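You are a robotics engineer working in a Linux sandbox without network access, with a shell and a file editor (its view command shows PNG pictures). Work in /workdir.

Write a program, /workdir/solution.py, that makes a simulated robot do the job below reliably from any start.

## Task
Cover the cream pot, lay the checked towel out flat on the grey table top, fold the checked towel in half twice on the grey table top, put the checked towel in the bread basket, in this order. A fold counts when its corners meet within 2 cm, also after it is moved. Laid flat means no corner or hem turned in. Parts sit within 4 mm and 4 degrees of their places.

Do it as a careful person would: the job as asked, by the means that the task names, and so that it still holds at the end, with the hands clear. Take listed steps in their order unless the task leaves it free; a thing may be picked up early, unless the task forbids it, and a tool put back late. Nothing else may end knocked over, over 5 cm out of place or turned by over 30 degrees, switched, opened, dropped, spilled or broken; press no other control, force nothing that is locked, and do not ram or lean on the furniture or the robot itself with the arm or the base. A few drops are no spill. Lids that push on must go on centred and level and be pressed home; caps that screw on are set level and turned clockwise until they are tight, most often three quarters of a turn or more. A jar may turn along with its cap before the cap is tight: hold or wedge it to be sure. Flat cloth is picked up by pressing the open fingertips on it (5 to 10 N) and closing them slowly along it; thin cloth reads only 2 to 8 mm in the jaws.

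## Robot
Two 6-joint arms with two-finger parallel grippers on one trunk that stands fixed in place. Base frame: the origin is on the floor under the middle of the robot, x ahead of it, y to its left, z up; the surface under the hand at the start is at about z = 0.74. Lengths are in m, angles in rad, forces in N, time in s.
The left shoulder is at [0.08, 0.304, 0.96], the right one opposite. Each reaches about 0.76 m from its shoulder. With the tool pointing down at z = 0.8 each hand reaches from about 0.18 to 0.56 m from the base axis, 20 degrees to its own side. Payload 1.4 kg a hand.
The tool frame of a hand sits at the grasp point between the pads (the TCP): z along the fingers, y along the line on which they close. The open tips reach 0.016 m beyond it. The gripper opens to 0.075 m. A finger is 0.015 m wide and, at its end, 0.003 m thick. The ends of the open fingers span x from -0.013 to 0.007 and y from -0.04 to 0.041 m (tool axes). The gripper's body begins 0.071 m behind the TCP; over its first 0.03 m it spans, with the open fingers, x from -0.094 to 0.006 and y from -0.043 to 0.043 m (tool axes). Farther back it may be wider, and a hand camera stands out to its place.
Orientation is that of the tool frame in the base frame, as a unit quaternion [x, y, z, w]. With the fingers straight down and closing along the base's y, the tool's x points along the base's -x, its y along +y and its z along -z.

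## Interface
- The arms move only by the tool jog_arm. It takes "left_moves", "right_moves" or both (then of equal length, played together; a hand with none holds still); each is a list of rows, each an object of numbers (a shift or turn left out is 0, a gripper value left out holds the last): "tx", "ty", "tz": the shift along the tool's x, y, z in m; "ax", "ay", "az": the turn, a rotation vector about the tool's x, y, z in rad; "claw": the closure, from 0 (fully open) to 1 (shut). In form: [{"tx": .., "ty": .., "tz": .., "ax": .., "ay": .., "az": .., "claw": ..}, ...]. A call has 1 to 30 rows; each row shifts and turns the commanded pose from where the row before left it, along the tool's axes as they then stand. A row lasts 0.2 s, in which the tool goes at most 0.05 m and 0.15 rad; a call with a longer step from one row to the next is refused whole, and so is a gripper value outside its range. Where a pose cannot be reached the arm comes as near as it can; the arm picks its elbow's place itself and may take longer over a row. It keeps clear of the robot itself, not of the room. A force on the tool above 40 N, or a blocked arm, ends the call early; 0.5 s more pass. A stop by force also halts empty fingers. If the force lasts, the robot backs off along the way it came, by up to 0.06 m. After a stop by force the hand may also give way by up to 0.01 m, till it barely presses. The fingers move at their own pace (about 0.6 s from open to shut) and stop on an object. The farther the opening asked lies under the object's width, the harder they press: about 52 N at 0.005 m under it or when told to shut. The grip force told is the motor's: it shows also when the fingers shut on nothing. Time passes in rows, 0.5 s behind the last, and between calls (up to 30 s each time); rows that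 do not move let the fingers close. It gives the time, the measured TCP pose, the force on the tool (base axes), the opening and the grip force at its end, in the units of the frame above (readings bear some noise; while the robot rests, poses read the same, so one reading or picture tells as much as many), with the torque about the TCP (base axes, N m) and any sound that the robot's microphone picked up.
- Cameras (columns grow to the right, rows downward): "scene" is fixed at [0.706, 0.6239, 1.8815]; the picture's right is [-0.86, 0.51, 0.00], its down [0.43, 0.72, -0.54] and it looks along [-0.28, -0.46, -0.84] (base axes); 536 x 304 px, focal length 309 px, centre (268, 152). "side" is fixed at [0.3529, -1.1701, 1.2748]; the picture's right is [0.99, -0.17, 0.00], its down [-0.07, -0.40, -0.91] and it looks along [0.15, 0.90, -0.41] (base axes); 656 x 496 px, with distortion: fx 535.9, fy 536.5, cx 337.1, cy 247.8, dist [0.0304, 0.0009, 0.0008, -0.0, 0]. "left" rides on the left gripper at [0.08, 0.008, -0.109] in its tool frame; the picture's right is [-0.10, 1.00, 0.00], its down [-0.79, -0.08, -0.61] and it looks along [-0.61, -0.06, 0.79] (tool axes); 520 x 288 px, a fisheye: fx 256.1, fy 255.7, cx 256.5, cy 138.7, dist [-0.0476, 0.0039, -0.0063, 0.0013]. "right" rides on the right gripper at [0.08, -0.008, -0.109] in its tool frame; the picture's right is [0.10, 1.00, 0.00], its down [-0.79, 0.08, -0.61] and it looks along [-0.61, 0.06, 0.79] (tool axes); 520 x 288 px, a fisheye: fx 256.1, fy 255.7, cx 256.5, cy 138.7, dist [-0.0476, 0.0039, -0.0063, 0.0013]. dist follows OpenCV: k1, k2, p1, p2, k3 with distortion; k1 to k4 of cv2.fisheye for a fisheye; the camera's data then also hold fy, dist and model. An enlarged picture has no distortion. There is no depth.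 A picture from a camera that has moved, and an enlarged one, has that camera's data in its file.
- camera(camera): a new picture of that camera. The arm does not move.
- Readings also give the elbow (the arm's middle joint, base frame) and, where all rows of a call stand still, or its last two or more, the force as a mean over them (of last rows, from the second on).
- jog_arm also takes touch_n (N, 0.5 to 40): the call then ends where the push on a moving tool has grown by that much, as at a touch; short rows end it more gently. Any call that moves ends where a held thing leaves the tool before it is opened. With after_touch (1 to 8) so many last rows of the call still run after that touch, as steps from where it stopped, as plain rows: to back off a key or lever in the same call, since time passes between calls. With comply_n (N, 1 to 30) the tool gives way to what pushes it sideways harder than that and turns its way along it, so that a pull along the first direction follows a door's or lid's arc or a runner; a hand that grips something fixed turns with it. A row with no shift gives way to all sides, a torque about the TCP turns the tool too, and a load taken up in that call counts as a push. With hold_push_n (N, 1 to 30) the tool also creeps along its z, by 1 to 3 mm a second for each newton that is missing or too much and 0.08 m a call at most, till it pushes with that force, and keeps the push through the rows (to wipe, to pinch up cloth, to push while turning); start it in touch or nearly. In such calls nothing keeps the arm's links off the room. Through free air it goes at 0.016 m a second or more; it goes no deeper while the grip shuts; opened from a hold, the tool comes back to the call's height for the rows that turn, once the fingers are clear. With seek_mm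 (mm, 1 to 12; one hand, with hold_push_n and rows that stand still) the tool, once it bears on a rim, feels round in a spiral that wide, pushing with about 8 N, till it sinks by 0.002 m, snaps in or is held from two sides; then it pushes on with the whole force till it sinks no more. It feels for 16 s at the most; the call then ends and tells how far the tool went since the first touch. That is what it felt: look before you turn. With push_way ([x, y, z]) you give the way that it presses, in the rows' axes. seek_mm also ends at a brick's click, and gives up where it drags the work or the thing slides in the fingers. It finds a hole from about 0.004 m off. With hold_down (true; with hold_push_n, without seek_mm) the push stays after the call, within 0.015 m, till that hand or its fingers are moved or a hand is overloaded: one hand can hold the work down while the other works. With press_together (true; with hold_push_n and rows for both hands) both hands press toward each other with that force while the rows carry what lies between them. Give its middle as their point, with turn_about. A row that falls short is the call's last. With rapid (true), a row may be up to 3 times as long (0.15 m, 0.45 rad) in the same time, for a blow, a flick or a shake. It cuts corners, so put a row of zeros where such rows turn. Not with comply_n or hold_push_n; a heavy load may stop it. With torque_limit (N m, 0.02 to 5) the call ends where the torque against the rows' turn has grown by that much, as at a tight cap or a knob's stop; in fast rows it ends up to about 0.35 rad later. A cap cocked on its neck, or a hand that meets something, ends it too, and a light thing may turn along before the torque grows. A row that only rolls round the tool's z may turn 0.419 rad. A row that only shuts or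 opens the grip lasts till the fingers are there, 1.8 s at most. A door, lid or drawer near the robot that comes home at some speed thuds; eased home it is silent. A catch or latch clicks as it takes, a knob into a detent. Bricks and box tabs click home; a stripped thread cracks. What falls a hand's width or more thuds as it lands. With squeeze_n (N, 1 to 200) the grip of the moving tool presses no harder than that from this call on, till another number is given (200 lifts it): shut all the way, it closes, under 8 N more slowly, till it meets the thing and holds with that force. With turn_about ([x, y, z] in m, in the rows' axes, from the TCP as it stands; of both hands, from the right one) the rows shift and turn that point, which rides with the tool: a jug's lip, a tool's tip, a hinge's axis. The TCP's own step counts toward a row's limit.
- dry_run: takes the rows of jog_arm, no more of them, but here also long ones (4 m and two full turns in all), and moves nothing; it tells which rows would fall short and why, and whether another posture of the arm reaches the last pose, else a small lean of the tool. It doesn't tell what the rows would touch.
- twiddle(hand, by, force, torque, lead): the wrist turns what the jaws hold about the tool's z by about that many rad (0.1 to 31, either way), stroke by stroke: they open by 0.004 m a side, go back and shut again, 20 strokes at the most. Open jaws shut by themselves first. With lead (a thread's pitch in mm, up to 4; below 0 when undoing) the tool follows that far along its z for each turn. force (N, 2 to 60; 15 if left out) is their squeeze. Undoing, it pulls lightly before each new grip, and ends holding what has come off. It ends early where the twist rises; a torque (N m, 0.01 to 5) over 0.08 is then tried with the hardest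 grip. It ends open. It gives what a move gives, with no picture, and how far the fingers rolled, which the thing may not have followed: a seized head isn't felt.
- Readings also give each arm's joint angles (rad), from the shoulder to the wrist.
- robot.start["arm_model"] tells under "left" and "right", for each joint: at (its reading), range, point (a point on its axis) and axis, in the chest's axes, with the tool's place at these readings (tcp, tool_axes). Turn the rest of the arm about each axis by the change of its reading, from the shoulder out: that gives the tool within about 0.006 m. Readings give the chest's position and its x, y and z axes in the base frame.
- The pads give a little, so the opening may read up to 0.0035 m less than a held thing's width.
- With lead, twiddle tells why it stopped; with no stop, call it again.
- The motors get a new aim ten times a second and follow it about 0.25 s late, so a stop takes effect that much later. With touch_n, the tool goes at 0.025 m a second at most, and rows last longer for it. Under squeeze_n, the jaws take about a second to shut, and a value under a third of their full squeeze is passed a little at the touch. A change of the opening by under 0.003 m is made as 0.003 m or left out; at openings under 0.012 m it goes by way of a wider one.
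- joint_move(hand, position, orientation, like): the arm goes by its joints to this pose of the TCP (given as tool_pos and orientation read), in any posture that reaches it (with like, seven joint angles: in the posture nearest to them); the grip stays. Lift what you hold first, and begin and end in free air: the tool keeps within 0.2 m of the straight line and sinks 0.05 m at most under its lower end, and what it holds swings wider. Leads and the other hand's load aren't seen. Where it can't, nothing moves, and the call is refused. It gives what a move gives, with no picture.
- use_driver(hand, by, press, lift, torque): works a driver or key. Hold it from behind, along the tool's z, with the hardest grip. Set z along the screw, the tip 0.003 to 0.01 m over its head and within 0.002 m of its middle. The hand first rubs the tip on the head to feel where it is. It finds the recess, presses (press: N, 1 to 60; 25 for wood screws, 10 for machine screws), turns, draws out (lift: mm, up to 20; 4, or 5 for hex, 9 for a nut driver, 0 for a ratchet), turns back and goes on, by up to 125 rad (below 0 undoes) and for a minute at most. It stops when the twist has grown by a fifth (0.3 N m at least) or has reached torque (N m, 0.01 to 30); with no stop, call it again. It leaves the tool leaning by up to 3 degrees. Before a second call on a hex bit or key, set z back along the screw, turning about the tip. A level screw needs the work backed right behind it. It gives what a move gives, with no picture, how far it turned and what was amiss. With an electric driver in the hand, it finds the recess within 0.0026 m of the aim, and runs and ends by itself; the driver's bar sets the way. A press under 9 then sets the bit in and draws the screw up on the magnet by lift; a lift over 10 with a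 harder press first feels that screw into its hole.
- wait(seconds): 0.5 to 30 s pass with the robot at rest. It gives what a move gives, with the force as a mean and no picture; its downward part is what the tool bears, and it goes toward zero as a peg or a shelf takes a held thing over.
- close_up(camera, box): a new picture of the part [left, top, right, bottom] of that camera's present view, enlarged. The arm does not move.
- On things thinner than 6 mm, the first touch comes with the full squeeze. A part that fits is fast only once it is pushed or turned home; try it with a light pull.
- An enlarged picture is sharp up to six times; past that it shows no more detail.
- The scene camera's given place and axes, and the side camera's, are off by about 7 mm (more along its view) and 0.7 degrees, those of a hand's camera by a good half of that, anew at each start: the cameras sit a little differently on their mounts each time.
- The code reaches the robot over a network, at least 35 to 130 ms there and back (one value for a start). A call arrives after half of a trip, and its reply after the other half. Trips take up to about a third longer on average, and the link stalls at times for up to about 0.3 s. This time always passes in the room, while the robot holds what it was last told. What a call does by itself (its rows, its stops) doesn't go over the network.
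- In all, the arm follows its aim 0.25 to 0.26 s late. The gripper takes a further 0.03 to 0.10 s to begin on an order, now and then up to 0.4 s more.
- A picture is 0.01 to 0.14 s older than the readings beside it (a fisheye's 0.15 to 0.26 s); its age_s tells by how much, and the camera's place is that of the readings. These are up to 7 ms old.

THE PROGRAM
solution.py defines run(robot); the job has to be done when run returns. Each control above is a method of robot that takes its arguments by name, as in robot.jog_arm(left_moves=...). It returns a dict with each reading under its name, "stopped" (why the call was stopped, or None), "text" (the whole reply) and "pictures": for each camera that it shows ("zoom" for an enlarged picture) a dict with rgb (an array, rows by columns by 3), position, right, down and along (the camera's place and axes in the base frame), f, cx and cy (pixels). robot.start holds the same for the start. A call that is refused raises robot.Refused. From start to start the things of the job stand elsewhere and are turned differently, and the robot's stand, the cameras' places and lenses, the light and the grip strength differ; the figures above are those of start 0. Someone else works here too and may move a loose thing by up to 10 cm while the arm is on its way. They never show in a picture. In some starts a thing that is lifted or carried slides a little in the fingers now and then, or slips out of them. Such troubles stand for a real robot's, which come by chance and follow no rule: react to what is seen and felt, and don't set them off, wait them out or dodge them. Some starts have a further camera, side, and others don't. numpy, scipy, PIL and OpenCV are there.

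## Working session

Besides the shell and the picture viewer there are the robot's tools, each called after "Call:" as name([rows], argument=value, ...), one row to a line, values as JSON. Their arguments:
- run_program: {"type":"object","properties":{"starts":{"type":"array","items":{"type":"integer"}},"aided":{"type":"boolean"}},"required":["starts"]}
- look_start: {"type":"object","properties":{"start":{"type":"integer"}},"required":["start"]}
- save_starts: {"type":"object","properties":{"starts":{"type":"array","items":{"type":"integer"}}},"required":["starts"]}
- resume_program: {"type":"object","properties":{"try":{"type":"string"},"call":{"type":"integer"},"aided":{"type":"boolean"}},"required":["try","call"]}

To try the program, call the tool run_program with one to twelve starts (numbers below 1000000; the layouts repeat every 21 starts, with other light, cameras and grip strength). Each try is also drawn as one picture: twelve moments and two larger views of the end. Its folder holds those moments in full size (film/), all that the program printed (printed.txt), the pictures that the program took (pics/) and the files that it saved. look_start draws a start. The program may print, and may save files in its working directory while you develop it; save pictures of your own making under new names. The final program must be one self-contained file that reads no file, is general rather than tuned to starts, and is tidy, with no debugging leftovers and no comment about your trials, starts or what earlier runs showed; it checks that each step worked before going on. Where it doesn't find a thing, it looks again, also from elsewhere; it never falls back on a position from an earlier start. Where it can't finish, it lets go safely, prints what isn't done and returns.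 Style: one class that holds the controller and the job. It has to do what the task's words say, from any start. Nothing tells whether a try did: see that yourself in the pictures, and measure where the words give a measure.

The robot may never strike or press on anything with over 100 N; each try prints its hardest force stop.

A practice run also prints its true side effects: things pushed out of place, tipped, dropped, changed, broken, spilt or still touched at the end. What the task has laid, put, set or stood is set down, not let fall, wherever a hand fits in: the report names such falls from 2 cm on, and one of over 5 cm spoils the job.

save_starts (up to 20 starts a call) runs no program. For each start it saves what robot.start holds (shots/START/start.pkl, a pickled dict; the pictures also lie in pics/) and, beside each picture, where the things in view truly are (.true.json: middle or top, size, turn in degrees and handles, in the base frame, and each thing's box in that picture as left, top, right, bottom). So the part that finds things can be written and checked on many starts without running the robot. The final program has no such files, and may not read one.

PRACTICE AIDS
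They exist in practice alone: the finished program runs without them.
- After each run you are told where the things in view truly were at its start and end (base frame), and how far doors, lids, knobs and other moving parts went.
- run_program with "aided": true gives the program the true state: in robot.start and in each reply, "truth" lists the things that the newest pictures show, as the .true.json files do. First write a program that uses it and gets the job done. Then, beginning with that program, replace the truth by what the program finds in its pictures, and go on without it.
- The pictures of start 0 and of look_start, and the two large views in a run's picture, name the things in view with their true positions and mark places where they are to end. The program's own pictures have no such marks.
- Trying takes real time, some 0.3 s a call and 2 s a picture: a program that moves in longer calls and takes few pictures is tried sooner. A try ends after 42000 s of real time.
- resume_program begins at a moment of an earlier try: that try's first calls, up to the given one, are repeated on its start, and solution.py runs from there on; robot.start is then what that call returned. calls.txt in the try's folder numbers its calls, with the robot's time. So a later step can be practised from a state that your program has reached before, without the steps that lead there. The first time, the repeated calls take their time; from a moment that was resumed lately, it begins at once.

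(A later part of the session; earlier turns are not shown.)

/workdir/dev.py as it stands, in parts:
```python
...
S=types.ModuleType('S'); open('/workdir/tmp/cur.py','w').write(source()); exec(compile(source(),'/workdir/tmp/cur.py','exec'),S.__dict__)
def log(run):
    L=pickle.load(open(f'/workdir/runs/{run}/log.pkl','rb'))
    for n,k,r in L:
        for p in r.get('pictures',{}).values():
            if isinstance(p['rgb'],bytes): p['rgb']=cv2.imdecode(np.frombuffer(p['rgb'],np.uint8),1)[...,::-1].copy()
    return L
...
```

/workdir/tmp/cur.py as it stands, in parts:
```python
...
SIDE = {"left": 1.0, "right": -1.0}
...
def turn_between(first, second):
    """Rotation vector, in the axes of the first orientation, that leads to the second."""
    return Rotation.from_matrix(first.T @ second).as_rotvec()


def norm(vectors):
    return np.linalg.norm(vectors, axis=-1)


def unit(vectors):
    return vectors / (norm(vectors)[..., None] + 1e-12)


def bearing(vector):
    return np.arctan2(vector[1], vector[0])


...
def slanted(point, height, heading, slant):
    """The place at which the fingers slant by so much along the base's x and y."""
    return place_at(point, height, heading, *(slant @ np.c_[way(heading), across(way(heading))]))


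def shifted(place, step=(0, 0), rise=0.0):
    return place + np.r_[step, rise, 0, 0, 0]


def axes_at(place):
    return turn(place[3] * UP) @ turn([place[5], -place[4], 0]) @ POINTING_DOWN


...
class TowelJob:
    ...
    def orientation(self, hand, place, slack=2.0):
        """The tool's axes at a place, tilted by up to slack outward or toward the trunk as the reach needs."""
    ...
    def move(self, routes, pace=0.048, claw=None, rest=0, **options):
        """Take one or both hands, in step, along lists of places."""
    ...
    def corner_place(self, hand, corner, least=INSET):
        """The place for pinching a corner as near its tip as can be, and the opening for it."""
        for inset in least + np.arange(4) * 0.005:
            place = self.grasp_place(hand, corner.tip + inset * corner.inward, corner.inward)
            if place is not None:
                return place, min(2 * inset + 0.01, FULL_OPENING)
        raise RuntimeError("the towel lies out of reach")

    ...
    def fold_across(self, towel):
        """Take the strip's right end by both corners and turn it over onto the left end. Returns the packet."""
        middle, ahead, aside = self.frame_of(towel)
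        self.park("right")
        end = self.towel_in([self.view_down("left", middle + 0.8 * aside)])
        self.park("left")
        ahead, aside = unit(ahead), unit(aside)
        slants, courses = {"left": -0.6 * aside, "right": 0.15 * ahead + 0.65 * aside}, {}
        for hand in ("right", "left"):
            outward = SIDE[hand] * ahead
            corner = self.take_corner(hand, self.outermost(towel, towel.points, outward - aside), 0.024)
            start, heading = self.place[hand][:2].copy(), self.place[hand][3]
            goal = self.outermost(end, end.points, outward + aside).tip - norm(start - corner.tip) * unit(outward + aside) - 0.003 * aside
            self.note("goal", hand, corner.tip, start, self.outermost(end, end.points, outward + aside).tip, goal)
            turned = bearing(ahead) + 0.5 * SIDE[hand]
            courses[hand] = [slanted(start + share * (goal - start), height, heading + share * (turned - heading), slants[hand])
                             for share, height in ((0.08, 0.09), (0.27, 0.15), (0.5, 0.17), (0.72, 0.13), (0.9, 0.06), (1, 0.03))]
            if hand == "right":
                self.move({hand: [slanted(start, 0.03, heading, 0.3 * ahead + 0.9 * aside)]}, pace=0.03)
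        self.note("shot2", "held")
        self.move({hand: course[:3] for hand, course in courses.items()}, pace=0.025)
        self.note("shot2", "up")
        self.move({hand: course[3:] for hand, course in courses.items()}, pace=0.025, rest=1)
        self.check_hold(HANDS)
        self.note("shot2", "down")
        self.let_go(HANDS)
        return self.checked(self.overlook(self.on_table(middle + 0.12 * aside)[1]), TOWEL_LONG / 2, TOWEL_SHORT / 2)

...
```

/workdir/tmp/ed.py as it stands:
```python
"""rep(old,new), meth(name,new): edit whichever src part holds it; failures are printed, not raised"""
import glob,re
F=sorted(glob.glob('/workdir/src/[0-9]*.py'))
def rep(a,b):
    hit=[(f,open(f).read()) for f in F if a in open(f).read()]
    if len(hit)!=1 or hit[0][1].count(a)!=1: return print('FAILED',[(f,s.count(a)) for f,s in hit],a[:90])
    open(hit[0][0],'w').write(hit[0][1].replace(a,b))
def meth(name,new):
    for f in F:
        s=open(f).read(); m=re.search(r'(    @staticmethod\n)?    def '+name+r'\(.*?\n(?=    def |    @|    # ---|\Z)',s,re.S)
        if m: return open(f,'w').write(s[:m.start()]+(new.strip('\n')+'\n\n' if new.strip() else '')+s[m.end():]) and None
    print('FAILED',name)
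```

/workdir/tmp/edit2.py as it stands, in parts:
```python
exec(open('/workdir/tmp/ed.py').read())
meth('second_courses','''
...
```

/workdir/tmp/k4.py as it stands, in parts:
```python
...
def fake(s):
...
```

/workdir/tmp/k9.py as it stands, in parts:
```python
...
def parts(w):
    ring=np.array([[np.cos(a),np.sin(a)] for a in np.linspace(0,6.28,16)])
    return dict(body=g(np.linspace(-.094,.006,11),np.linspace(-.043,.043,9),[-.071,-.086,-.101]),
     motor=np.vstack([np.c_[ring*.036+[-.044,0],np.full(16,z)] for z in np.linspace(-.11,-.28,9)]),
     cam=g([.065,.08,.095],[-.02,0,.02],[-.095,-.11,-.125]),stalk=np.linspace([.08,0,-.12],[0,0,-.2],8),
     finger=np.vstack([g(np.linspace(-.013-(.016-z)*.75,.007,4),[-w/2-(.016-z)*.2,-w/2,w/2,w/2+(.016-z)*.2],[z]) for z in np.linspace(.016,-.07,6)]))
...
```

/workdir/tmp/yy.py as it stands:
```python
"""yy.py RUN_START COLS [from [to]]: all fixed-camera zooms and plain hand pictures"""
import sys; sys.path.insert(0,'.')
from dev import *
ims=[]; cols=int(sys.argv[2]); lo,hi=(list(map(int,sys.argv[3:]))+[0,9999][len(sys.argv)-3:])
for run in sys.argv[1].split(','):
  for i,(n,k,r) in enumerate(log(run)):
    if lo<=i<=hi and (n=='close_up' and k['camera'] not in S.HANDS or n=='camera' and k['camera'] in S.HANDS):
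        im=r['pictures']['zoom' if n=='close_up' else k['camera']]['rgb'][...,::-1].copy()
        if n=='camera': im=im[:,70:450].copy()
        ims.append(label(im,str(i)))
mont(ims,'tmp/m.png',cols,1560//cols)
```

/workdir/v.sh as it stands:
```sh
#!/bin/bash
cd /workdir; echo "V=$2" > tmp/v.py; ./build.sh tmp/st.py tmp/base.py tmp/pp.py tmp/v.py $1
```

View /workdir/runs/039_start106/film.png

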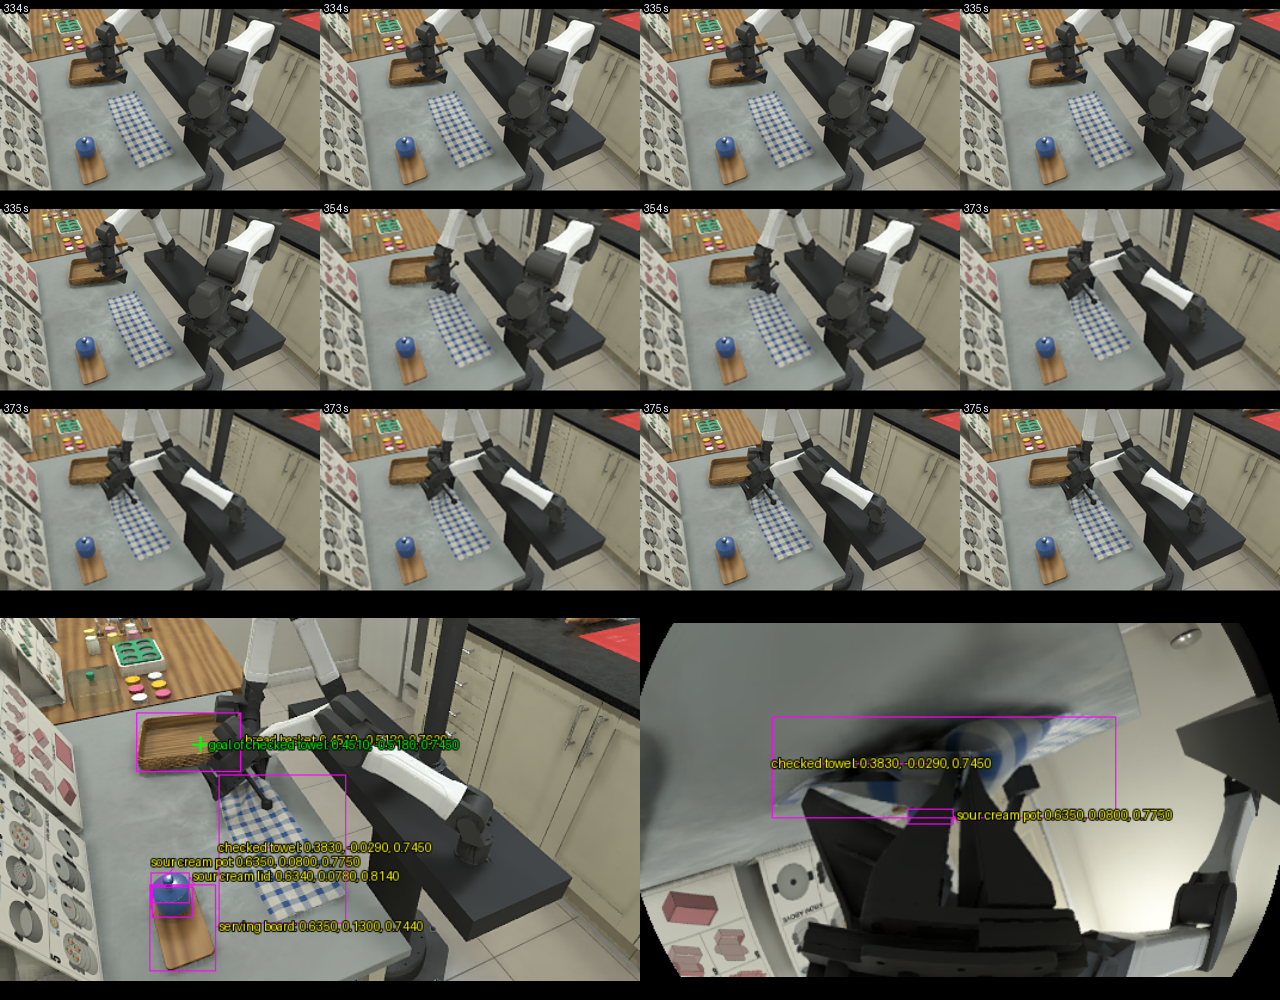

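```bash
cd /workdir && cat tmp/k4.py | head -40; cat > tmp/k13.py <<'E'
import sys; sys.path.insert(0,'.'); sys.path.insert(0,'tmp')
from k4 import *
from k9 import parts
from scipy.spatial.distance import cdist
import itertools
def cl(J,h,pl,w):
    A=J.orientation(h,pl)
    if A is None: return None
    return pl[:3]-A@S.FINGERTIP+np.vstack(list(parts(w).values()))@A.T
J=fake(1)
res={}
for yc,sk in ((-.232,-.028),(-.185,-.02),(-.185,.02)):
    c=np.array([.304,yc]); o=np.array([.455,yc+sk])
    pl,w=J.corner_place('left',N(tip=o,inward=S.unit(np.array([-1,1.]))),.024); print('left',pl.round(2),w)
    Ls=[cl(J,'left',S.shifted(pl,rise=r),ww) for r,ww in ((.13,.075),(.09,w),(.06,w),(.03,w),(0,w))]
    if any(l is None for l in Ls): print('none'); continue
    Lc=np.vstack(Ls); out=[]
    for hd,sa,ss in itertools.product((.78,.4,0,-.3,-.5,-.8),(0,.15,.3),(.5,.7,.9,1.05)):
        p=S.slanted(c+[.017,.017],.03,hd,np.array([sa,ss])); Rr=cl(J,'right',p,.004)
        if Rr is None: continue
        tl=np.linalg.norm(S.turn_between(J.orientation('right',p),S.axes_at(p)))
        res.setdefault((hd,sa,ss),[]).append((round(cdist(Rr[::2],Lc[::2]).min()*1000),round(tl,2)))
for k,v in res.items(): print(k,v)
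E
OMP_NUM_THREADS=1 python3 tmp/k13.py
```

```text
"""kinematic walk-through of the stations with a fake robot"""
import sys,traceback; sys.path.insert(0,'.')
from dev import *
L=log('014_start2'); N=types.SimpleNamespace
def fake(s):
    J=job(L[0][2]); th=truth(s); T=th['grey table top']; B=th['basket']; J.table_middle=np.array(T['top'][:2]); J.table_turn=np.radians(T['yaw']+90)
    J.basket=np.r_[B['top'][:2],np.radians(B['yaw']+90)]; a=J.basket[2]-J.table_turn; J.basket_edge=J.on_table(J.basket)[1]+abs(np.sin(a))*0.15+np.cos(a)*0.1175; J.centre=np.clip(J.on_table(np.array([.4,0]))[1],0.29,0.345); J.board_edge=.003; J.board=np.r_[J.spot(.05,.355),J.table_turn]; J.lane=max(-.17,J.abreast(.35)); J.inset2=.04; J.pot=np.r_[J.spot(.05,.305),.803,0,0]; J.lid=J.pot.copy()
    J.jumps=[]
    def follow(paths,claw=None,**k):
        for h,p in paths.items():
            for a,b in zip([J.aimed[h]]+p[:-1],p):
                j=S.norm(S.turn_between(a[1],b[1])); 
                if j>0.45 and len(p)>2: J.jumps.append((traceback.extract_stack()[-3].name,h,round(j,2),b[0].round(2).tolist()))
            J.aimed[h]=p[-1]
        if k.get('rapid'): J.rap=[(np.diff([q[0] for q in p],axis=0)*1000).round().tolist() for p in paths.values()]
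    J.follow=follow; J.settle=lambda *a,**k:None; J.holds=lambda h:True; J.note=lambda *a:None; J.look=lambda *a:None; J.fingertips=lambda h:J.place[h][:3].copy()
    return J
if __name__=='__main__':
  for s in map(int,sys.argv[1:]) if sys.argv[1:] else (0,1,2,4,6,12,13,14,15):
    J=fake(s); C=lambda x,y,a:N(tip=J.spot(x,y),inward=S.way(a),likeness=1)
    def rectangle(x0,x1,y0,y1):
        T_=J.on_table(S.GRID); m=(T_[...,0]>x0)&(T_[...,0]<x1)&(T_[...,1]>y0)&(T_[...,1]<y1)
        return N(mask=m,points=S.GRID[m],weave=m*1j,corners=[C(x1,y1,-2.36),C(x1,y0,2.36),C(x0,y1,-.78),C(x0,y0,.78)])
    c=J.centre; flat=rectangle(-.338,-.008,c-.235,c+.235); bad=[]
    def t(name,seen,f):
        J.towel_in=lambda v:seen() if callable(seen) else seen; J.place={h:S.place_at([0.3,.3*S.SIDE[h]],.28,0) for h in S.HANDS}; J.aimed={h:J.command(h,J.place[h]) for h in S.HANDS}
        try: return f()
        except (RuntimeError,ValueError) as e:
            fr=[q.name for q in traceback.extract_tb(e.__traceback__)][2:]; bad.append(f'{name}/{"/".join(q for q in fr if q not in("move","<listcomp>","command"))}: {str(e)[4:].replace(" hand cannot reach","")}')
    heap=rectangle(-.24,-.06,.35,.53); t('look',flat,lambda:J.overlook()); t('look2',flat,lambda:J.overlook(c-.35))
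    J.same_corner=lambda t,c:c
    for A in S.HANDS:
        def tail(l):
            y=J.on_table(J.place[A])[1]; return rectangle(-.19,-.15,*sorted((y,y-S.SIDE[A]*l)))
        t('heap'+A,lambda:tail(.3),lambda:(J.take_corner(S.OTHER[A],(J.draw_out(A,S.HEAP_HANG),J.set_down(A))[0])))
        J.backward={h:0 for h in S.HANDS}
        t('rope'+A,lambda:tail(.44),lambda:(J.take_corner(S.OTHER[A],J.draw_out(A,S.CORNER_HANG)),J.stretch()))
    t('heap',heap,lambda:J.take_heap('left',heap))
    near=rectangle(max(-.338,.19-J.table_middle[0]),-.008,c-.235,c+.235)
    for far in (0,1): t(f'spread{far}',near,lambda:(J.take_hem(N(corners=dict(zip(S.HANDS,near.corners[2-2*far:])))),J.stretch(),J.spread(.445,far,False)))
left [ 0.44 -0.24  0.74 -0.79  0.8   0.  ] 0.058
left [ 0.44 -0.19  0.74 -0.79  0.6   0.  ] 0.058
left [ 0.44 -0.15  0.74 -0.79  0.5   0.  ] 0.058
(0.78, 0, 0.5) [(1, np.float64(0.0)), (2, np.float64(0.0)), (2, np.float64(0.0))]
(0.78, 0, 0.7) [(1, np.float64(0.0)), (1, np.float64(0.0)), (7, np.float64(0.0))]
(0.78, 0, 0.9) [(2, np.float64(0.0)), (2, np.float64(0.0)), (13, np.float64(0.0))]
(0.78, 0, 1.05) [(2, np.float64(0.0)), (3, np.float64(0.0)), (25, np.float64(0.0))]
(0.78, 0.15, 0.5) [(2, np.float64(0.0)), (2, np.float64(0.0)), (5, np.float64(0.0))]
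(0.78, 0.15, 0.7) [(2, np.float64(0.0)), (3, np.float64(0.0)), (18, np.float64(0.0))]
(0.78, 0.15, 0.9) [(4, np.float64(0.0)), (4, np.float64(0.0)), (29, np.float64(0.0))]
(0.78, 0.15, 1.05) [(8, np.float64(0.0)), (12, np.float64(0.0)), (36, np.float64(0.0))]
(0.78, 0.3, 0.5) [(3, np.float64(0.0)), (3, np.float64(0.0)), (17, np.float64(0.0))]
(0.78, 0.3, 0.7) [(3, np.float64(0.0)), (7, np.float64(0.0)), (31, np.float64(0.0))]
(0.78, 0.3, 0.9) [(12, np.float64(0.0)), (18, np.float64(0.0)), (44, np.float64(0.0))]
(0.78, 0.3, 1.05) [(19, np.float64(0.0)), (27, np.float64(0.0)), (52, np.float64(0.0))]
(0.4, 0, 0.5) [(1, np.float64(0.0)), (1, np.float64(0.0)), (2, np.float64(0.0))]
(0.4, 0, 0.7) [(2, np.float64(0.0)), (2, np.float64(0.0)), (3, np.float64(0.0))]
(0.4, 0, 0.9) [(1, np.float64(0.0)), (3, np.float64(0.0)), (18, np.float64(0.0))]
(0.4, 0, 1.05) [(1, np.float64(0.0)), (1, np.float64(0.0)), (29, np.float64(0.0))]
(0.4, 0.15, 0.5) [(1, np.float64(0.0)), (1, np.float64(0.0)), (3, np.float64(0.0))]
(0.4, 0.15, 0.7) [(1, np.float64(0.0)), (3, np.float64(0.0)), (16, np.float64(0.0))]
(0.4, 0.15, 0.9) [(2, np.float64(0.0)), (7, np.float64(0.0)), (30, np.float64(0.0))]
(0.4, 0.15, 1.05) [(8, np.float64(0.0)), (14, np.float64(0.0)), (42, np.float64(0.0))]
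(0.4, 0.3, 0.5) [(1, np.float64(0.0)), (3, np.float64(0.0)), (11, np.float64(0.0))]
(0.4, 0.3, 0.7) [(1, np.float64(0.0)), (7, np.float64(0.0)), (30, np.float64(0.0))]
(0.4, 0.3, 0.9) [(14, np.float64(0.0)), (18, np.float64(0.0)), (45, np.float64(0.0))]
(0.4, 0.3, 1.05) [(20, np.float64(0.0)), (27, np.float64(0.0)), (52, np.float64(0.0))]
(0, 0, 0.5) [(2, np.float64(0.0)), (2, np.float64(0.0)), (4, np.float64(0.0))]
(0, 0, 0.7) [(3, np.float64(0.0)), (2, np.float64(0.0)), (7, np.float64(0.0))]
(0, 0, 0.9) [(4, np.float64(0.0)), (3, np.float64(0.0)), (12, np.float64(0.0))]
(0, 0, 1.05) [(5, np.float64(0.0)), (4, np.float64(0.0)), (22, np.float64(0.0))]
(0, 0.15, 0.5) [(2, np.float64(0.0)), (2, np.float64(0.0)), (3, np.float64(0.0))]
(0, 0.15, 0.7) [(4, np.float64(0.0)), (2, np.float64(0.0)), (16, np.float64(0.0))]
(0, 0.15, 0.9) [(6, np.float64(0.0)), (6, np.float64(0.0)), (30, np.float64(0.0))]
(0, 0.15, 1.05) [(6, np.float64(0.0)), (12, np.float64(0.0)), (36, np.float64(0.0))]
(0, 0.3, 0.5) [(4, np.float64(0.0)), (4, np.float64(0.0)), (13, np.float64(0.0))]
(0, 0.3, 0.7) [(4, np.float64(0.0)), (3, np.float64(0.0)), (32, np.float64(0.0))]
(0, 0.3, 0.9) [(13, np.float64(0.0)), (17, np.float64(0.0)), (44, np.float64(0.0))]
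(0, 0.3, 1.05) [(21, np.float64(0.0)), (26, np.float64(0.0)), (53, np.float64(0.0))]
(-0.3, 0, 0.5) [(3, np.float64(0.0)), (1, np.float64(0.0)), (2, np.float64(0.0))]
(-0.3, 0, 0.7) [(4, np.float64(0.0)), (4, np.float64(0.0)), (16, np.float64(0.0))]
(-0.3, 0, 0.9) [(2, np.float64(0.0)), (7, np.float64(0.0)), (32, np.float64(0.0))]
(-0.3, 0, 1.05) [(12, np.float64(0.0)), (14, np.float64(0.0)), (41, np.float64(0.0))]
(-0.3, 0.15, 0.5) [(1, np.float64(0.0)), (2, np.float64(0.0)), (16, np.float64(0.0))]
(-0.3, 0.15, 0.7) [(5, np.float64(0.0)), (8, np.float64(0.0)), (23, np.float64(0.0))]
(-0.3, 0.15, 0.9) [(11, np.float64(0.0)), (11, np.float64(0.0)), (37, np.float64(0.0))]
(-0.3, 0.15, 1.05) [(20, np.float64(0.0)), (16, np.float64(0.0)), (48, np.float64(0.0))]
(-0.3, 0.3, 0.5) [(2, np.float64(0.0)), (3, np.float64(0.0)), (27, np.float64(0.0))]
(-0.3, 0.3, 0.7) [(8, np.float64(0.0)), (13, np.float64(0.0)), (40, np.float64(0.0))]
(-0.3, 0.3, 0.9) [(16, np.float64(0.0)), (21, np.float64(0.0)), (48, np.float64(0.0))]
(-0.3, 0.3, 1.05) [(25, np.float64(0.0)), (28, np.float64(0.0)), (57, np.float64(0.0))]
(-0.5, 0, 0.5) [(3, np.float64(0.0)), (2, np.float64(0.0)), (20, np.float64(0.0))]
(-0.5, 0, 0.7) [(3, np.float64(0.0)), (8, np.float64(0.0)), (32, np.float64(0.0))]
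(-0.5, 0, 0.9) [(13, np.float64(0.0)), (16, np.float64(0.0)), (43, np.float64(0.0))]
(-0.5, 0, 1.05) [(19, np.float64(0.0)), (20, np.float64(0.0)), (53, np.float64(0.0))]
(-0.5, 0.15, 0.5) [(5, np.float64(0.0)), (8, np.float64(0.0)), (24, np.float64(0.0))]
(-0.5, 0.15, 0.7) [(11, np.float64(0.0)), (12, np.float64(0.0)), (38, np.float64(0.0))]
(-0.5, 0.15, 0.9) [(19, np.float64(0.0)), (19, np.float64(0.0)), (52, np.float64(0.0))]
(-0.5, 0.15, 1.05) [(29, np.float64(0.0)), (29, np.float64(0.0)), (60, np.float64(0.0))]
(-0.5, 0.3, 0.5) [(8, np.float64(0.0)), (12, np.float64(0.0)), (39, np.float64(0.0))]
(-0.5, 0.3, 0.7) [(16, np.float64(0.0)), (20, np.float64(0.0)), (47, np.float64(0.0))]
(-0.5, 0.3, 0.9) [(27, np.float64(0.0)), (31, np.float64(0.0)), (59, np.float64(0.0))]
(-0.5, 0.3, 1.05) [(29, np.float64(0.0)), (37, np.float64(0.0)), (64, np.float64(0.0))]
(-0.8, 0, 0.5) [(8, np.float64(0.0)), (12, np.float64(0.0)), (39, np.float64(0.0))]
(-0.8, 0, 0.7) [(17, np.float64(0.0)), (24, np.float64(0.0)), (50, np.float64(0.0))]
(-0.8, 0, 0.9) [(27, np.float64(0.0)), (31, np.float64(0.0)), (60, np.float64(0.0))]
(-0.8, 0, 1.05) [(33, np.float64(0.0)), (37, np.float64(0.0)), (66, np.float64(0.0))]
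(-0.8, 0.15, 0.5) [(17, np.float64(0.0)), (22, np.float64(0.0)), (48, np.float64(0.0))]
(-0.8, 0.15, 0.7) [(26, np.float64(0.0)), (31, np.float64(0.0)), (60, np.float64(0.0))]
(-0.8, 0.15, 0.9) [(36, np.float64(0.0)), (40, np.float64(0.0)), (68, np.float64(0.0))]
(-0.8, 0.15, 1.05) [(38, np.float64(0.0)), (45, np.float64(0.0)), (69, np.float64(0.0))]
(-0.8, 0.3, 0.5) [(26, np.float64(0.0)), (31, np.float64(0.0)), (59, np.float64(0.0))]
(-0.8, 0.3, 0.7) [(32, np.float64(0.0)), (41, np.float64(0.0)), (68, np.float64(0.0))]
(-0.8, 0.3, 0.9) [(35, np.float64(0.0)), (49, np.float64(0.0)), (69, np.float64(0.0))]
(-0.8, 0.3, 1.05) [(38, np.float64(0.0)), (52, np.float64(0.0)), (70, np.float64(0.0))]
```

```bash
cd /workdir && python3 - <<'E'
exec(open('/workdir/tmp/ed.py').read())
rep("""            turned = bearing(ahead) + 0.5 * SIDE[hand]
            courses[hand] = [slanted(start + share * (goal - start), height, heading + share * (turned - heading), slants[hand])
                             for share, height in ((0.08, 0.09), (0.27, 0.15), (0.5, 0.17), (0.72, 0.13), (0.9, 0.06), (1, 0.03))]
            if hand == "right":
                self.move({hand: [slanted(start, 0.03, heading, 0.3 * ahead + 0.9 * aside)]}, pace=0.03)
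""","""            turned = bearing(ahead) + 0.5 * SIDE[hand]
            if hand == "right":
                heading = turned - 0.2
                self.move({hand: [slanted(start, 0.035, heading, 0.3 * ahead + 1.0 * aside)]}, pace=0.04)
            courses[hand] = [slanted(start + share * (goal - start), height, heading + share * (turned - heading), slants[hand] + (hand == "right") * max(0.5 - share, 0) * 0.7 * aside)
                             for share, height in ((0.08, 0.09), (0.27, 0.15), (0.5, 0.17), (0.72, 0.13), (0.9, 0.06), (1, 0.03))]
""")
E
M="[0.381,-0.005]" OMP_NUM_THREADS=1 python3 tmp/k7.py 1; ./v.sh tmp/g4.py "dict()"
```

```text
1 [ 0.585 -0.225] strip [ 0.381 -0.005] pinch [('r', [0.31, -0.23, 0.79, 0.0]), ('l', [0.45, -0.23, -0.79, 0.8])] end tilt [0.6, 0.67] gap 0.034 []
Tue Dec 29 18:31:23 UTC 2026
```

Call:
resume_program(try="034_start106", call=223, aided=true)

```text
start 106: the program ran to its end; ended at 399 s after 47 calls; force stops 0; side effects: none; picture: runs/040_start106/film.png
truly, at the start (base frame, m): sour cream lid middle [0.595, 0.196, 0.767], turned -108.0 degrees; checked towel middle [0.429, 0.197, 0.764], its own corners [[0.343, 0.136, 0.75], [0.361, 0.273, 0.742], [0.41, 0.223, 0.783], [0.452, 0.095, 0.771]], 20% lying open; grey table top top [0.585, -0.225, 0.74], turned -90.0 degrees; basket top [0.451, -0.518, 0.745], turned -104.0 degrees; sour cream pot middle [0.634, 0.08, 0.775], turned -90.0 degrees; serving board middle [0.635, 0.13, 0.744], turned -90.0 degrees
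truly, at the end (base frame, m): sour cream lid middle [0.634, 0.078, 0.814], turned -118.0 degrees; checked towel middle [0.395, 0.15, 0.748], its own corners [[0.443, 0.192, 0.748], [0.468, 0.159, 0.741], [0.47, 0.164, 0.742], [0.439, 0.328, 0.751]], 28% lying open; grey table top top [0.585, -0.225, 0.74], turned -90.0 degrees; basket top [0.451, -0.518, 0.745], turned -104.0 degrees; sour cream pot middle [0.635, 0.08, 0.775], turned -90.0 degrees
ers of the fold do not meet")
RuntimeError: the corners of the fold do not meet
```

```bash
cd /workdir; cat runs/040_start106/out.txt | cut -c1-300; python3 tmp/yy.py 040_start106 5
```

```text
[2 335s 4r] restored 034_start106
[14 352s 63r] corner right [ 0.304 -0.232] 0.4
[20 361s 163r] pinched {'right': 0.003}
[20 361s 163r] goal right [ 0.304 -0.232] [ 0.323 -0.217] [0.304 0.24 ] [0.321 0.22 ]
[23 368s 299r] corner left [ 0.408 -0.29 ] 0
[29 381s 495r] pinched {'left': 0.0051}
[29 381s 495r] goal left [ 0.408 -0.29 ] [ 0.399 -0.268] [0.47  0.242] [0.453 0.222]
[29 381s 495r] shot2 held
[31 381s 499r]   gaps [[-3, -11, -11], [-1, -4, -6], [-69, -437, 0], [67, 430, -5]] [array([ 0.395, -0.269,  0.748]), array([ 0.327, -0.222,  0.772])]
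[32 384s 555r] shot2 up
[34 384s 559r]   gaps [[-4, -12, -11], [-1, -4, -6], [-40, -190, 151], [37, 182, -156]] [array([ 0.42 , -0.024,  0.904]), array([ 0.329, -0.001,  0.916])]
[35 388s 620r] shot2 down
[37 388s 624r]   gaps [[0, -14, -9], [-1, -5, -1], [-19, 50, 18], [20, -59, -26]] [array([0.434, 0.22 , 0.774]), array([0.341, 0.222, 0.786])]
[38 389s 640r] setting left right
[38 389s 640r] left [0.438 0.223 0.765]
[38 389s 640r] right [0.341 0.223 0.779]
[46 398s 704r] FOLDED 0.279 [20.3 68.7] GAP [[4, -136, -3], [-2, -5, -1], [-25, 33, 7], [31, -164, -9]] OUT [[299, 33, 743], [465, 24, 741], [439, 328, 751], [361, 279, 753]]
Traceback (most recent call last):
  File "solution.py", line 1581, in run
    try: experiment(R)
         ~~~~~~~~~~^^^
  File "solution.py", line 1674, in experiment
    if t.area>.4: t=J.fold_across(t)
                    ~~~~~~~~~~~~~^^^
  File "solution.py", line 1438, in fold_across
    return self.checked(self.overlook(self.on_table(middle + 0.12 * aside)[1]), TOWEL_LONG / 2, TOWEL_SHORT / 2)
           ~~~~~~~~~~~~^^^^^^^^^^^^^^^^^^^^^^^^^^^^^^^^^^^^^^^^^^^^^^^^^^^^^^^^^^^^^^^^^^^^^^^^^^^^^^^^^^^^^^^^^
  File "solution.py", line 1446, in checked
    raise RuntimeError("the corners of the fold do not meet")
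RuntimeError: the corners of the fold do not meet
[47 398s 707r] end
```

View /workdir/tmp/m.png

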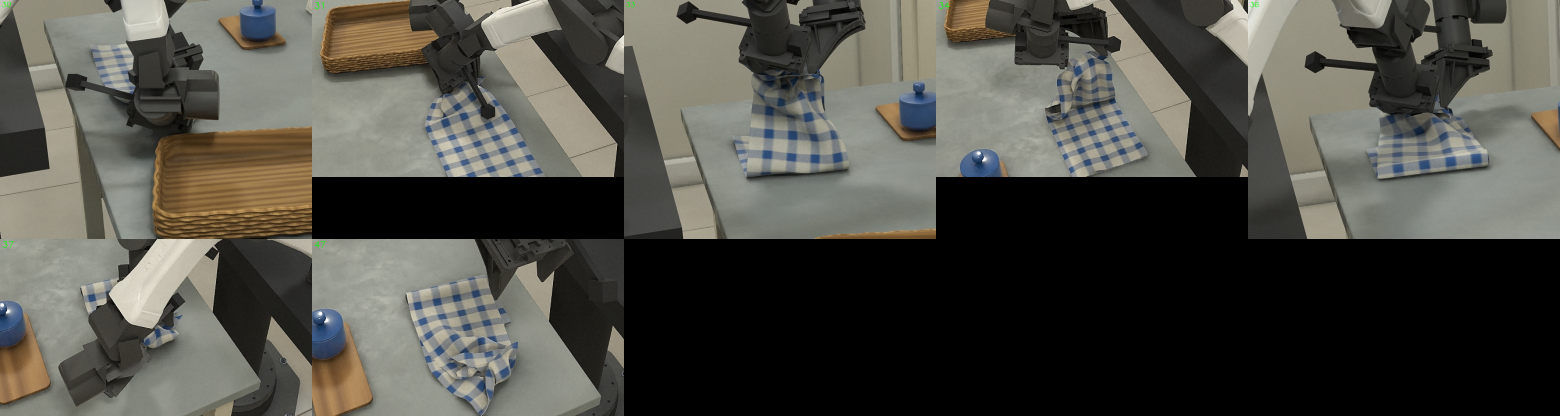

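```bash
cd /workdir && cat tmp/z.py; cat src/30_sight.py; python3 - <<'E'
import sys; sys.path.insert(0,'.')
from dev import *
L=log('040_start106')
for i,(n,k,r) in enumerate(L):
    t=next((t for t in r.get('truth',[]) if t['name']=='checked towel'),None)
    print(i,n,k.get('camera',''),r.get('time_s'),t and (np.array(t['own_corners'])*1000).round().astype(int).tolist())
E
```

```text
"""raw pictures: z.py RUN COLS s:calls (a call means the latest picture at or before it)"""
import sys; sys.path.insert(0,'.')
from dev import *
ims=[]; cols=int(sys.argv[2])
for a in sys.argv[3:]:
    s,ii=a.split(':'); L=log(f'{sys.argv[1]}_start{s}')
    for i in map(int,ii.split(',')):
        j=max(q for q in range(1,i+1) if L[q][0] in('camera','close_up')); P=L[j][2]['pictures']; p=P.get('zoom') or P[L[j][1]['camera']]
        im=p['rgb'][...,::-1].copy(); ims.append(label(im,f"{s}:{j} {L[j][1]['camera']}"))
os.path.exists('tmp/m.png') and os.remove('tmp/m.png'); mont(ims,'tmp/m.png',cols,1560//cols)
    # ------------------------------------------------------------------ seeing the towel

    def hidden(self, view, for_cloth=False):
        """The pixels of a hand's view that show its own gripper or, when looking for cloth, the pot."""
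        height, width = view["rgb"].shape[:2]
        if view["camera"] not in HANDS:
            return np.zeros((height, width), np.uint8)
        position, axes = view["tool"]
        lines = sight_lines(view, np.stack(np.meshgrid(np.arange(width), np.arange(height)), -1)) @ view["axes"].T @ axes
        lens = (view["position"] - position) @ axes
        hits = lens + lines * (FINGERTIP[2] - lens[2]) / np.maximum(lines[..., 2:], 0.01)
        back, aside = 0.01 - hits[..., 0], abs(hits[..., 1]) - view["opening"] / 2
        mask = ((back > 0) & (aside > -0.004 - 0.1 * back) & (aside < 0.009 + 1.25 * back) | (back > 0.09)).astype(np.uint8)
        if for_cloth and (self.pot[:3] - view["position"]) @ view["axes"][:, 2] > 0.06:
            mask |= silhouette(view, round_body(((0.046, -0.06), (0.046, 0.01), (0.02, 0.04)), self.pot))
        return mask

    def from_above(self, views):
        """A map of the table's log colours, less those of its bare top, and where they were seen."""
        points = at_height(GRID, TABLE_Z)
        inside = (abs(self.on_table(GRID)) < TABLE_HALF + 0.03).all(-1)
        colours, nearest = np.zeros(points.shape, np.float32), np.full(inside.shape, 0.8)
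        for view in views:
            pixels = project(view, points).astype(np.float32)
            logs = np.log(cv2.GaussianBlur(view["rgb"].astype(np.float32), (0, 0), 1.2) + 6)
            logs = cv2.remap(logs, pixels, None, cv2.INTER_LINEAR, borderMode=cv2.BORDER_REPLICATE)
            seen = inside & (cv2.remap(1 - self.hidden(view, True), pixels, None, cv2.INTER_NEAREST) > 0)
            seen &= logs.max(-1) > np.median(logs[seen]) - 0.9
            blue = logs[..., 2] - logs[..., 0]
            change = cv2.blur(abs(blue - cv2.blur(blue, (15, 15))), (9, 9))
            bare = seen & (change <= np.percentile(change[seen], 15))
            distance = norm(points - view["position"])
            better = seen & (distance < nearest)
            colours[better], nearest[better] = logs[better] - np.median(logs[bare], axis=0), distance[better]
        return colours, nearest < 0.8

    def towel_in(self, views):
        """The towel's outline on the map, with its area, its corners and the lie of its checks."""
        colours, seen = self.from_above(views)
        tint, blue = colours @ [0.75, -2, 1.25], colours @ [-1, 0, 1]
        stripes = cv2.morphologyEx(((tint > 0.05) & (blue > 0.02)).astype(np.uint8), cv2.MORPH_OPEN, disc(0.002))
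        white = (blue < -0.04) & (blue > -0.3) & (colours[..., 0] > -0.1) & (cv2.dilate(stripes, disc(0.016)) > 0)
        top = (abs(self.on_table(GRID)) < TABLE_HALF - 0.003).all(-1)
        mask = (cv2.morphologyEx(stripes * top, cv2.MORPH_CLOSE, disc(0.014)) | white) * top
        mask = cv2.morphologyEx(cv2.morphologyEx(mask, cv2.MORPH_CLOSE, disc(0.004)), cv2.MORPH_OPEN, disc(0.002))
        labels = ndimage.label(ndimage.binary_fill_holes(mask))[0]
        votes = np.bincount(labels[(blue > 0.3) & (labels > 0)], minlength=1)
        if votes.max() < 40:
            raise RuntimeError("the towel is not in view")
        mask = labels == votes.argmax()
        along, both, aside = (ndimage.gaussian_filter(np.clip(tint, -0.1, 0.3), 2.5, order) for order in ((2, 0), (1, 1), (0, 2)))
        bend = (along - aside + 2j * both) * mask
        weave = ndimage.gaussian_filter(bend**2, 6) / (ndimage.gaussian_filter(abs(bend)**2, 6) + 1e-7)
        towel = SimpleNamespace(mask=mask, seen=seen, colours=colours, blue=blue, weave=weave, points=GRID[mask],
                                area=mask.sum() * CELL**2 / (TOWEL_LONG * TOWEL_SHORT))
        towel.corners = self.corners_of(towel)
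        return towel

    def corners_of(self, towel):
        """The points of an outline, each with its tip, the way into the cloth and how like a hemmed corner it is."""
        window = disc(0.03).astype(np.float32)
        share = cv2.filter2D((towel.mask | ~towel.seen).astype(np.float32), -1, window / window.sum())
        share = np.where(towel.mask & ~ndimage.binary_erosion(towel.mask), share, 1)
        corners = []
        for index in np.argwhere((share < 0.39) & (share == ndimage.minimum_filter(share, 21))):
            tip = GRID[tuple(index)]
            inward = unit(towel.points[norm(towel.points - tip) < 0.04].mean(0) - tip)
            weave = on_map(towel.weave, tip + np.outer([0.025, 0.04, 0.055], inward)).mean()
            likeness = -(weave * np.exp(-4j * bearing(inward))).real - 10 * max(abs(share[tuple(index)] - 0.26) - 0.02, 0)
            free = self.off_basket(tip) > 0.025 and (abs(self.on_table(tip + 0.02 * inward)) < TABLE_HALF).all()
            if free and all(norm(corner.tip - tip) > 0.02 for corner in corners):
                corners.append(SimpleNamespace(tip=tip, inward=inward, likeness=likeness))
        return corners

    def overlook(self, aside=None):
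        """Look across the working part of the table, each hand from its own side."""
        aside, views = self.centre if aside is None else aside, []
        limits = self.on_table(np.array([[0.4, -0.46], [0.4, 0.48]]))[:, 1]
        for lean in (-0.05, 0.33):
            self.move({hand: [self.raised(hand), self.station(hand, -0.19, np.clip(aside + 0.22 * SIDE[hand], *limits), 0.3, -1.4 * SIDE[hand], lean)]
                       for hand in HANDS}, claw=0, rest=2)
            views += [self.look(hand, WIDE_BOX) for hand in HANDS]
        return self.towel_in(views)

    def view_down(self, hand, point, distance=0.2):
        """A hand's wide picture of the table round a point."""
        self.regard(hand, at_height(point, TABLE_Z), distance)
        return self.look(hand, WIDE_BOX)

    def find_towel(self):
        """Look for the towel on the working part of the table and, failing that, in the basket and farther out."""
        with contextlib.suppress(RuntimeError):
            return self.overlook()
        views = []
        for hand, point in (("right", self.basket), ("right", self.spot(0, 0)), ("left", self.spot(0.05, 0.35))):
            self.park(OTHER[hand])
            views.append(self.view_down(hand, point, 0.25))
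        return self.towel_in(views)

    @staticmethod
    def outermost(towel, points, direction):
        """The one of some points of the towel that lies farthest in a direction, taken as a corner."""
        tip = points[(points @ direction).argmax()]
        return SimpleNamespace(tip=tip, inward=unit(towel.points[norm(towel.points - tip) < 0.04].mean(0) - tip), likeness=0)

    def same_corner(self, towel, corner):
        """A corner as a new look at the towel shows it."""
        found = [seen for seen in towel.corners if norm(seen.tip - corner.tip) < 0.05]
        if found:
            return min(found, key=lambda seen: norm(seen.tip - corner.tip))
        near = towel.points[norm(towel.points - corner.tip) < 0.08]
        if len(near) < 200:
            raise RuntimeError("the corner is not where it was")
        return self.outermost(towel, near, -corner.inward)

    @staticmethod
    def rectangle_of(towel):
        """The corners of the rectangle round the towel, and how far the cloth stays off each."""
        box = cv2.boxPoints(cv2.minAreaRect(towel.points.astype(np.float32))).astype(float)
        return box, np.array([norm(towel.points - corner).min() for corner in box])

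0 start  333.8 [[466, -236, 741], [467, 240, 741], [470, 244, 746], [468, -232, 742]]
1 wait  334.9 [[466, -236, 741], [467, 240, 741], [470, 244, 746], [468, -232, 742]]
2 camera scene None [[466, -236, 741], [467, 240, 741], [470, 244, 746], [468, -232, 742]]
3 jog_arm  338.7 [[466, -236, 741], [467, 240, 741], [470, 244, 746], [468, -232, 742]]
4 close_up left None [[466, -236, 741], [467, 240, 741], [470, 244, 746], [468, -232, 742]]
5 close_up right None [[466, -236, 741], [467, 240, 741], [470, 244, 746], [468, -232, 742]]
6 jog_arm  340.6 [[466, -236, 741], [467, 240, 741], [470, 244, 746], [468, -232, 742]]
7 close_up left None [[466, -236, 741], [467, 240, 741], [470, 244, 746], [468, -232, 742]]
8 close_up right None [[466, -236, 741], [467, 240, 741], [470, 244, 746], [468, -232, 742]]
9 jog_arm  344.5 [[466, -236, 741], [467, 240, 741], [470, 244, 746], [468, -232, 742]]
10 jog_arm  347.5 [[466, -236, 741], [467, 240, 741], [470, 244, 746], [468, -232, 742]]
11 close_up left None [[466, -236, 741], [467, 240, 741], [470, 244, 746], [468, -232, 742]]
12 jog_arm  349.7 [[466, -236, 741], [467, 240, 741], [470, 244, 746], [468, -232, 742]]
13 jog_arm  352.3 [[466, -236, 741], [467, 240, 741], [470, 244, 746], [468, -232, 742]]
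14 close_up right None [[466, -236, 741], [467, 240, 741], [470, 244, 746], [468, -232, 742]]
15 jog_arm  354.0 [[466, -236, 741], [467, 240, 741], [470, 244, 746], [468, -232, 742]]
16 jog_arm  355.0 [[466, -236, 741], [467, 240, 741], [470, 244, 746], [468, -232, 742]]
17 jog_arm  355.9 [[466, -236, 741], [467, 240, 741], [470, 244, 746], [468, -232, 742]]
18 jog_arm  357.1 [[466, -236, 741], [467, 240, 741], [470, 244, 746], [469, -232, 742]]
19 jog_arm  359.4 [[443, -248, 741], [459, 226, 741], [462, 229, 746], [445, -244, 743]]
20 jog_arm  360.8 [[436, -255, 741], [460, 220, 741], [463, 223, 746], [429, -248, 743]]
21 jog_arm  364.3 [[411, -285, 741], [450, 178, 741], [453, 181, 746], [406, -277, 743]]
22 jog_arm  368.5 [[411, -285, 741], [450, 178, 741], [453, 181, 746], [406, -277, 743]]
23 close_up left None [[411, -285, 741], [450, 178, 741], [453, 181, 746], [406, -277, 743]]
24 jog_arm  370.4 [[412, -289, 741], [450, 172, 741], [453, 176, 746], [407, -281, 743]]
25 jog_arm  371.3 [[412, -289, 741], [450, 172, 741], [453, 175, 746], [407, -281, 743]]
26 jog_arm  372.4 [[412, -290, 741], [450, 172, 741], [453, 175, 746], [407, -281, 743]]
27 jog_arm  373.5 [[412, -291, 741], [450, 172, 741], [453, 176, 746], [407, -282, 743]]
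28 jog_arm  379.5 [[406, -302, 742], [468, 148, 741], [469, 151, 747], [410, -290, 753]]
29 jog_arm  380.8 [[399, -289, 741], [468, 148, 741], [469, 152, 747], [402, -278, 752]]
30 close_up side None [[399, -289, 741], [468, 148, 741], [469, 152, 747], [402, -278, 752]]
31 close_up scene None [[399, -289, 741], [468, 148, 741], [469, 152, 747], [402, -278, 752]]
32 jog_arm  384.5 [[428, -42, 891], [468, 148, 741], [469, 152, 747], [432, -30, 902]]
33 close_up side None [[428, -42, 892], [468, 148, 741], [469, 152, 747], [432, -30, 903]]
34 close_up scene None [[428, -42, 892], [468, 148, 741], [469, 152, 747], [432, -30, 903]]
35 jog_arm  387.9 [[449, 209, 759], [468, 159, 741], [469, 164, 742], [449, 223, 768]]
36 close_up side None [[449, 209, 759], [468, 159, 741], [469, 164, 742], [449, 223, 768]]
37 close_up scene None [[449, 209, 759], [468, 159, 741], [469, 164, 742], [449, 223, 768]]
38 jog_arm  389.0 [[453, 211, 750], [468, 159, 741], [470, 164, 742], [453, 225, 759]]
39 jog_arm  390.1 [[443, 192, 748], [468, 159, 741], [470, 164, 742], [449, 260, 791]]
40 jog_arm  391.7 [[443, 192, 748], [468, 159, 741], [470, 164, 742], [439, 328, 751]]
41 jog_arm  396.3 [[443, 192, 748], [468, 159, 741], [470, 164, 742], [439, 328, 751]]
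42 close_up left None [[443, 192, 748], [468, 159, 741], [470, 164, 742], [439, 328, 751]]
43 close_up right None [[443, 192, 748], [468, 159, 741], [470, 164, 742], [439, 328, 751]]
44 jog_arm  398.1 [[443, 192, 748], [468, 159, 741], [470, 164, 742], [439, 328, 751]]
45 close_up left None [[443, 192, 748], [468, 159, 741], [470, 164, 742], [439, 328, 751]]
46 close_up right None [[443, 192, 748], [468, 159, 741], [470, 164, 742], [439, 328, 751]]
47 close_up scene None [[443, 192, 748], [468, 159, 741], [470, 164, 742], [439, 328, 751]]
```

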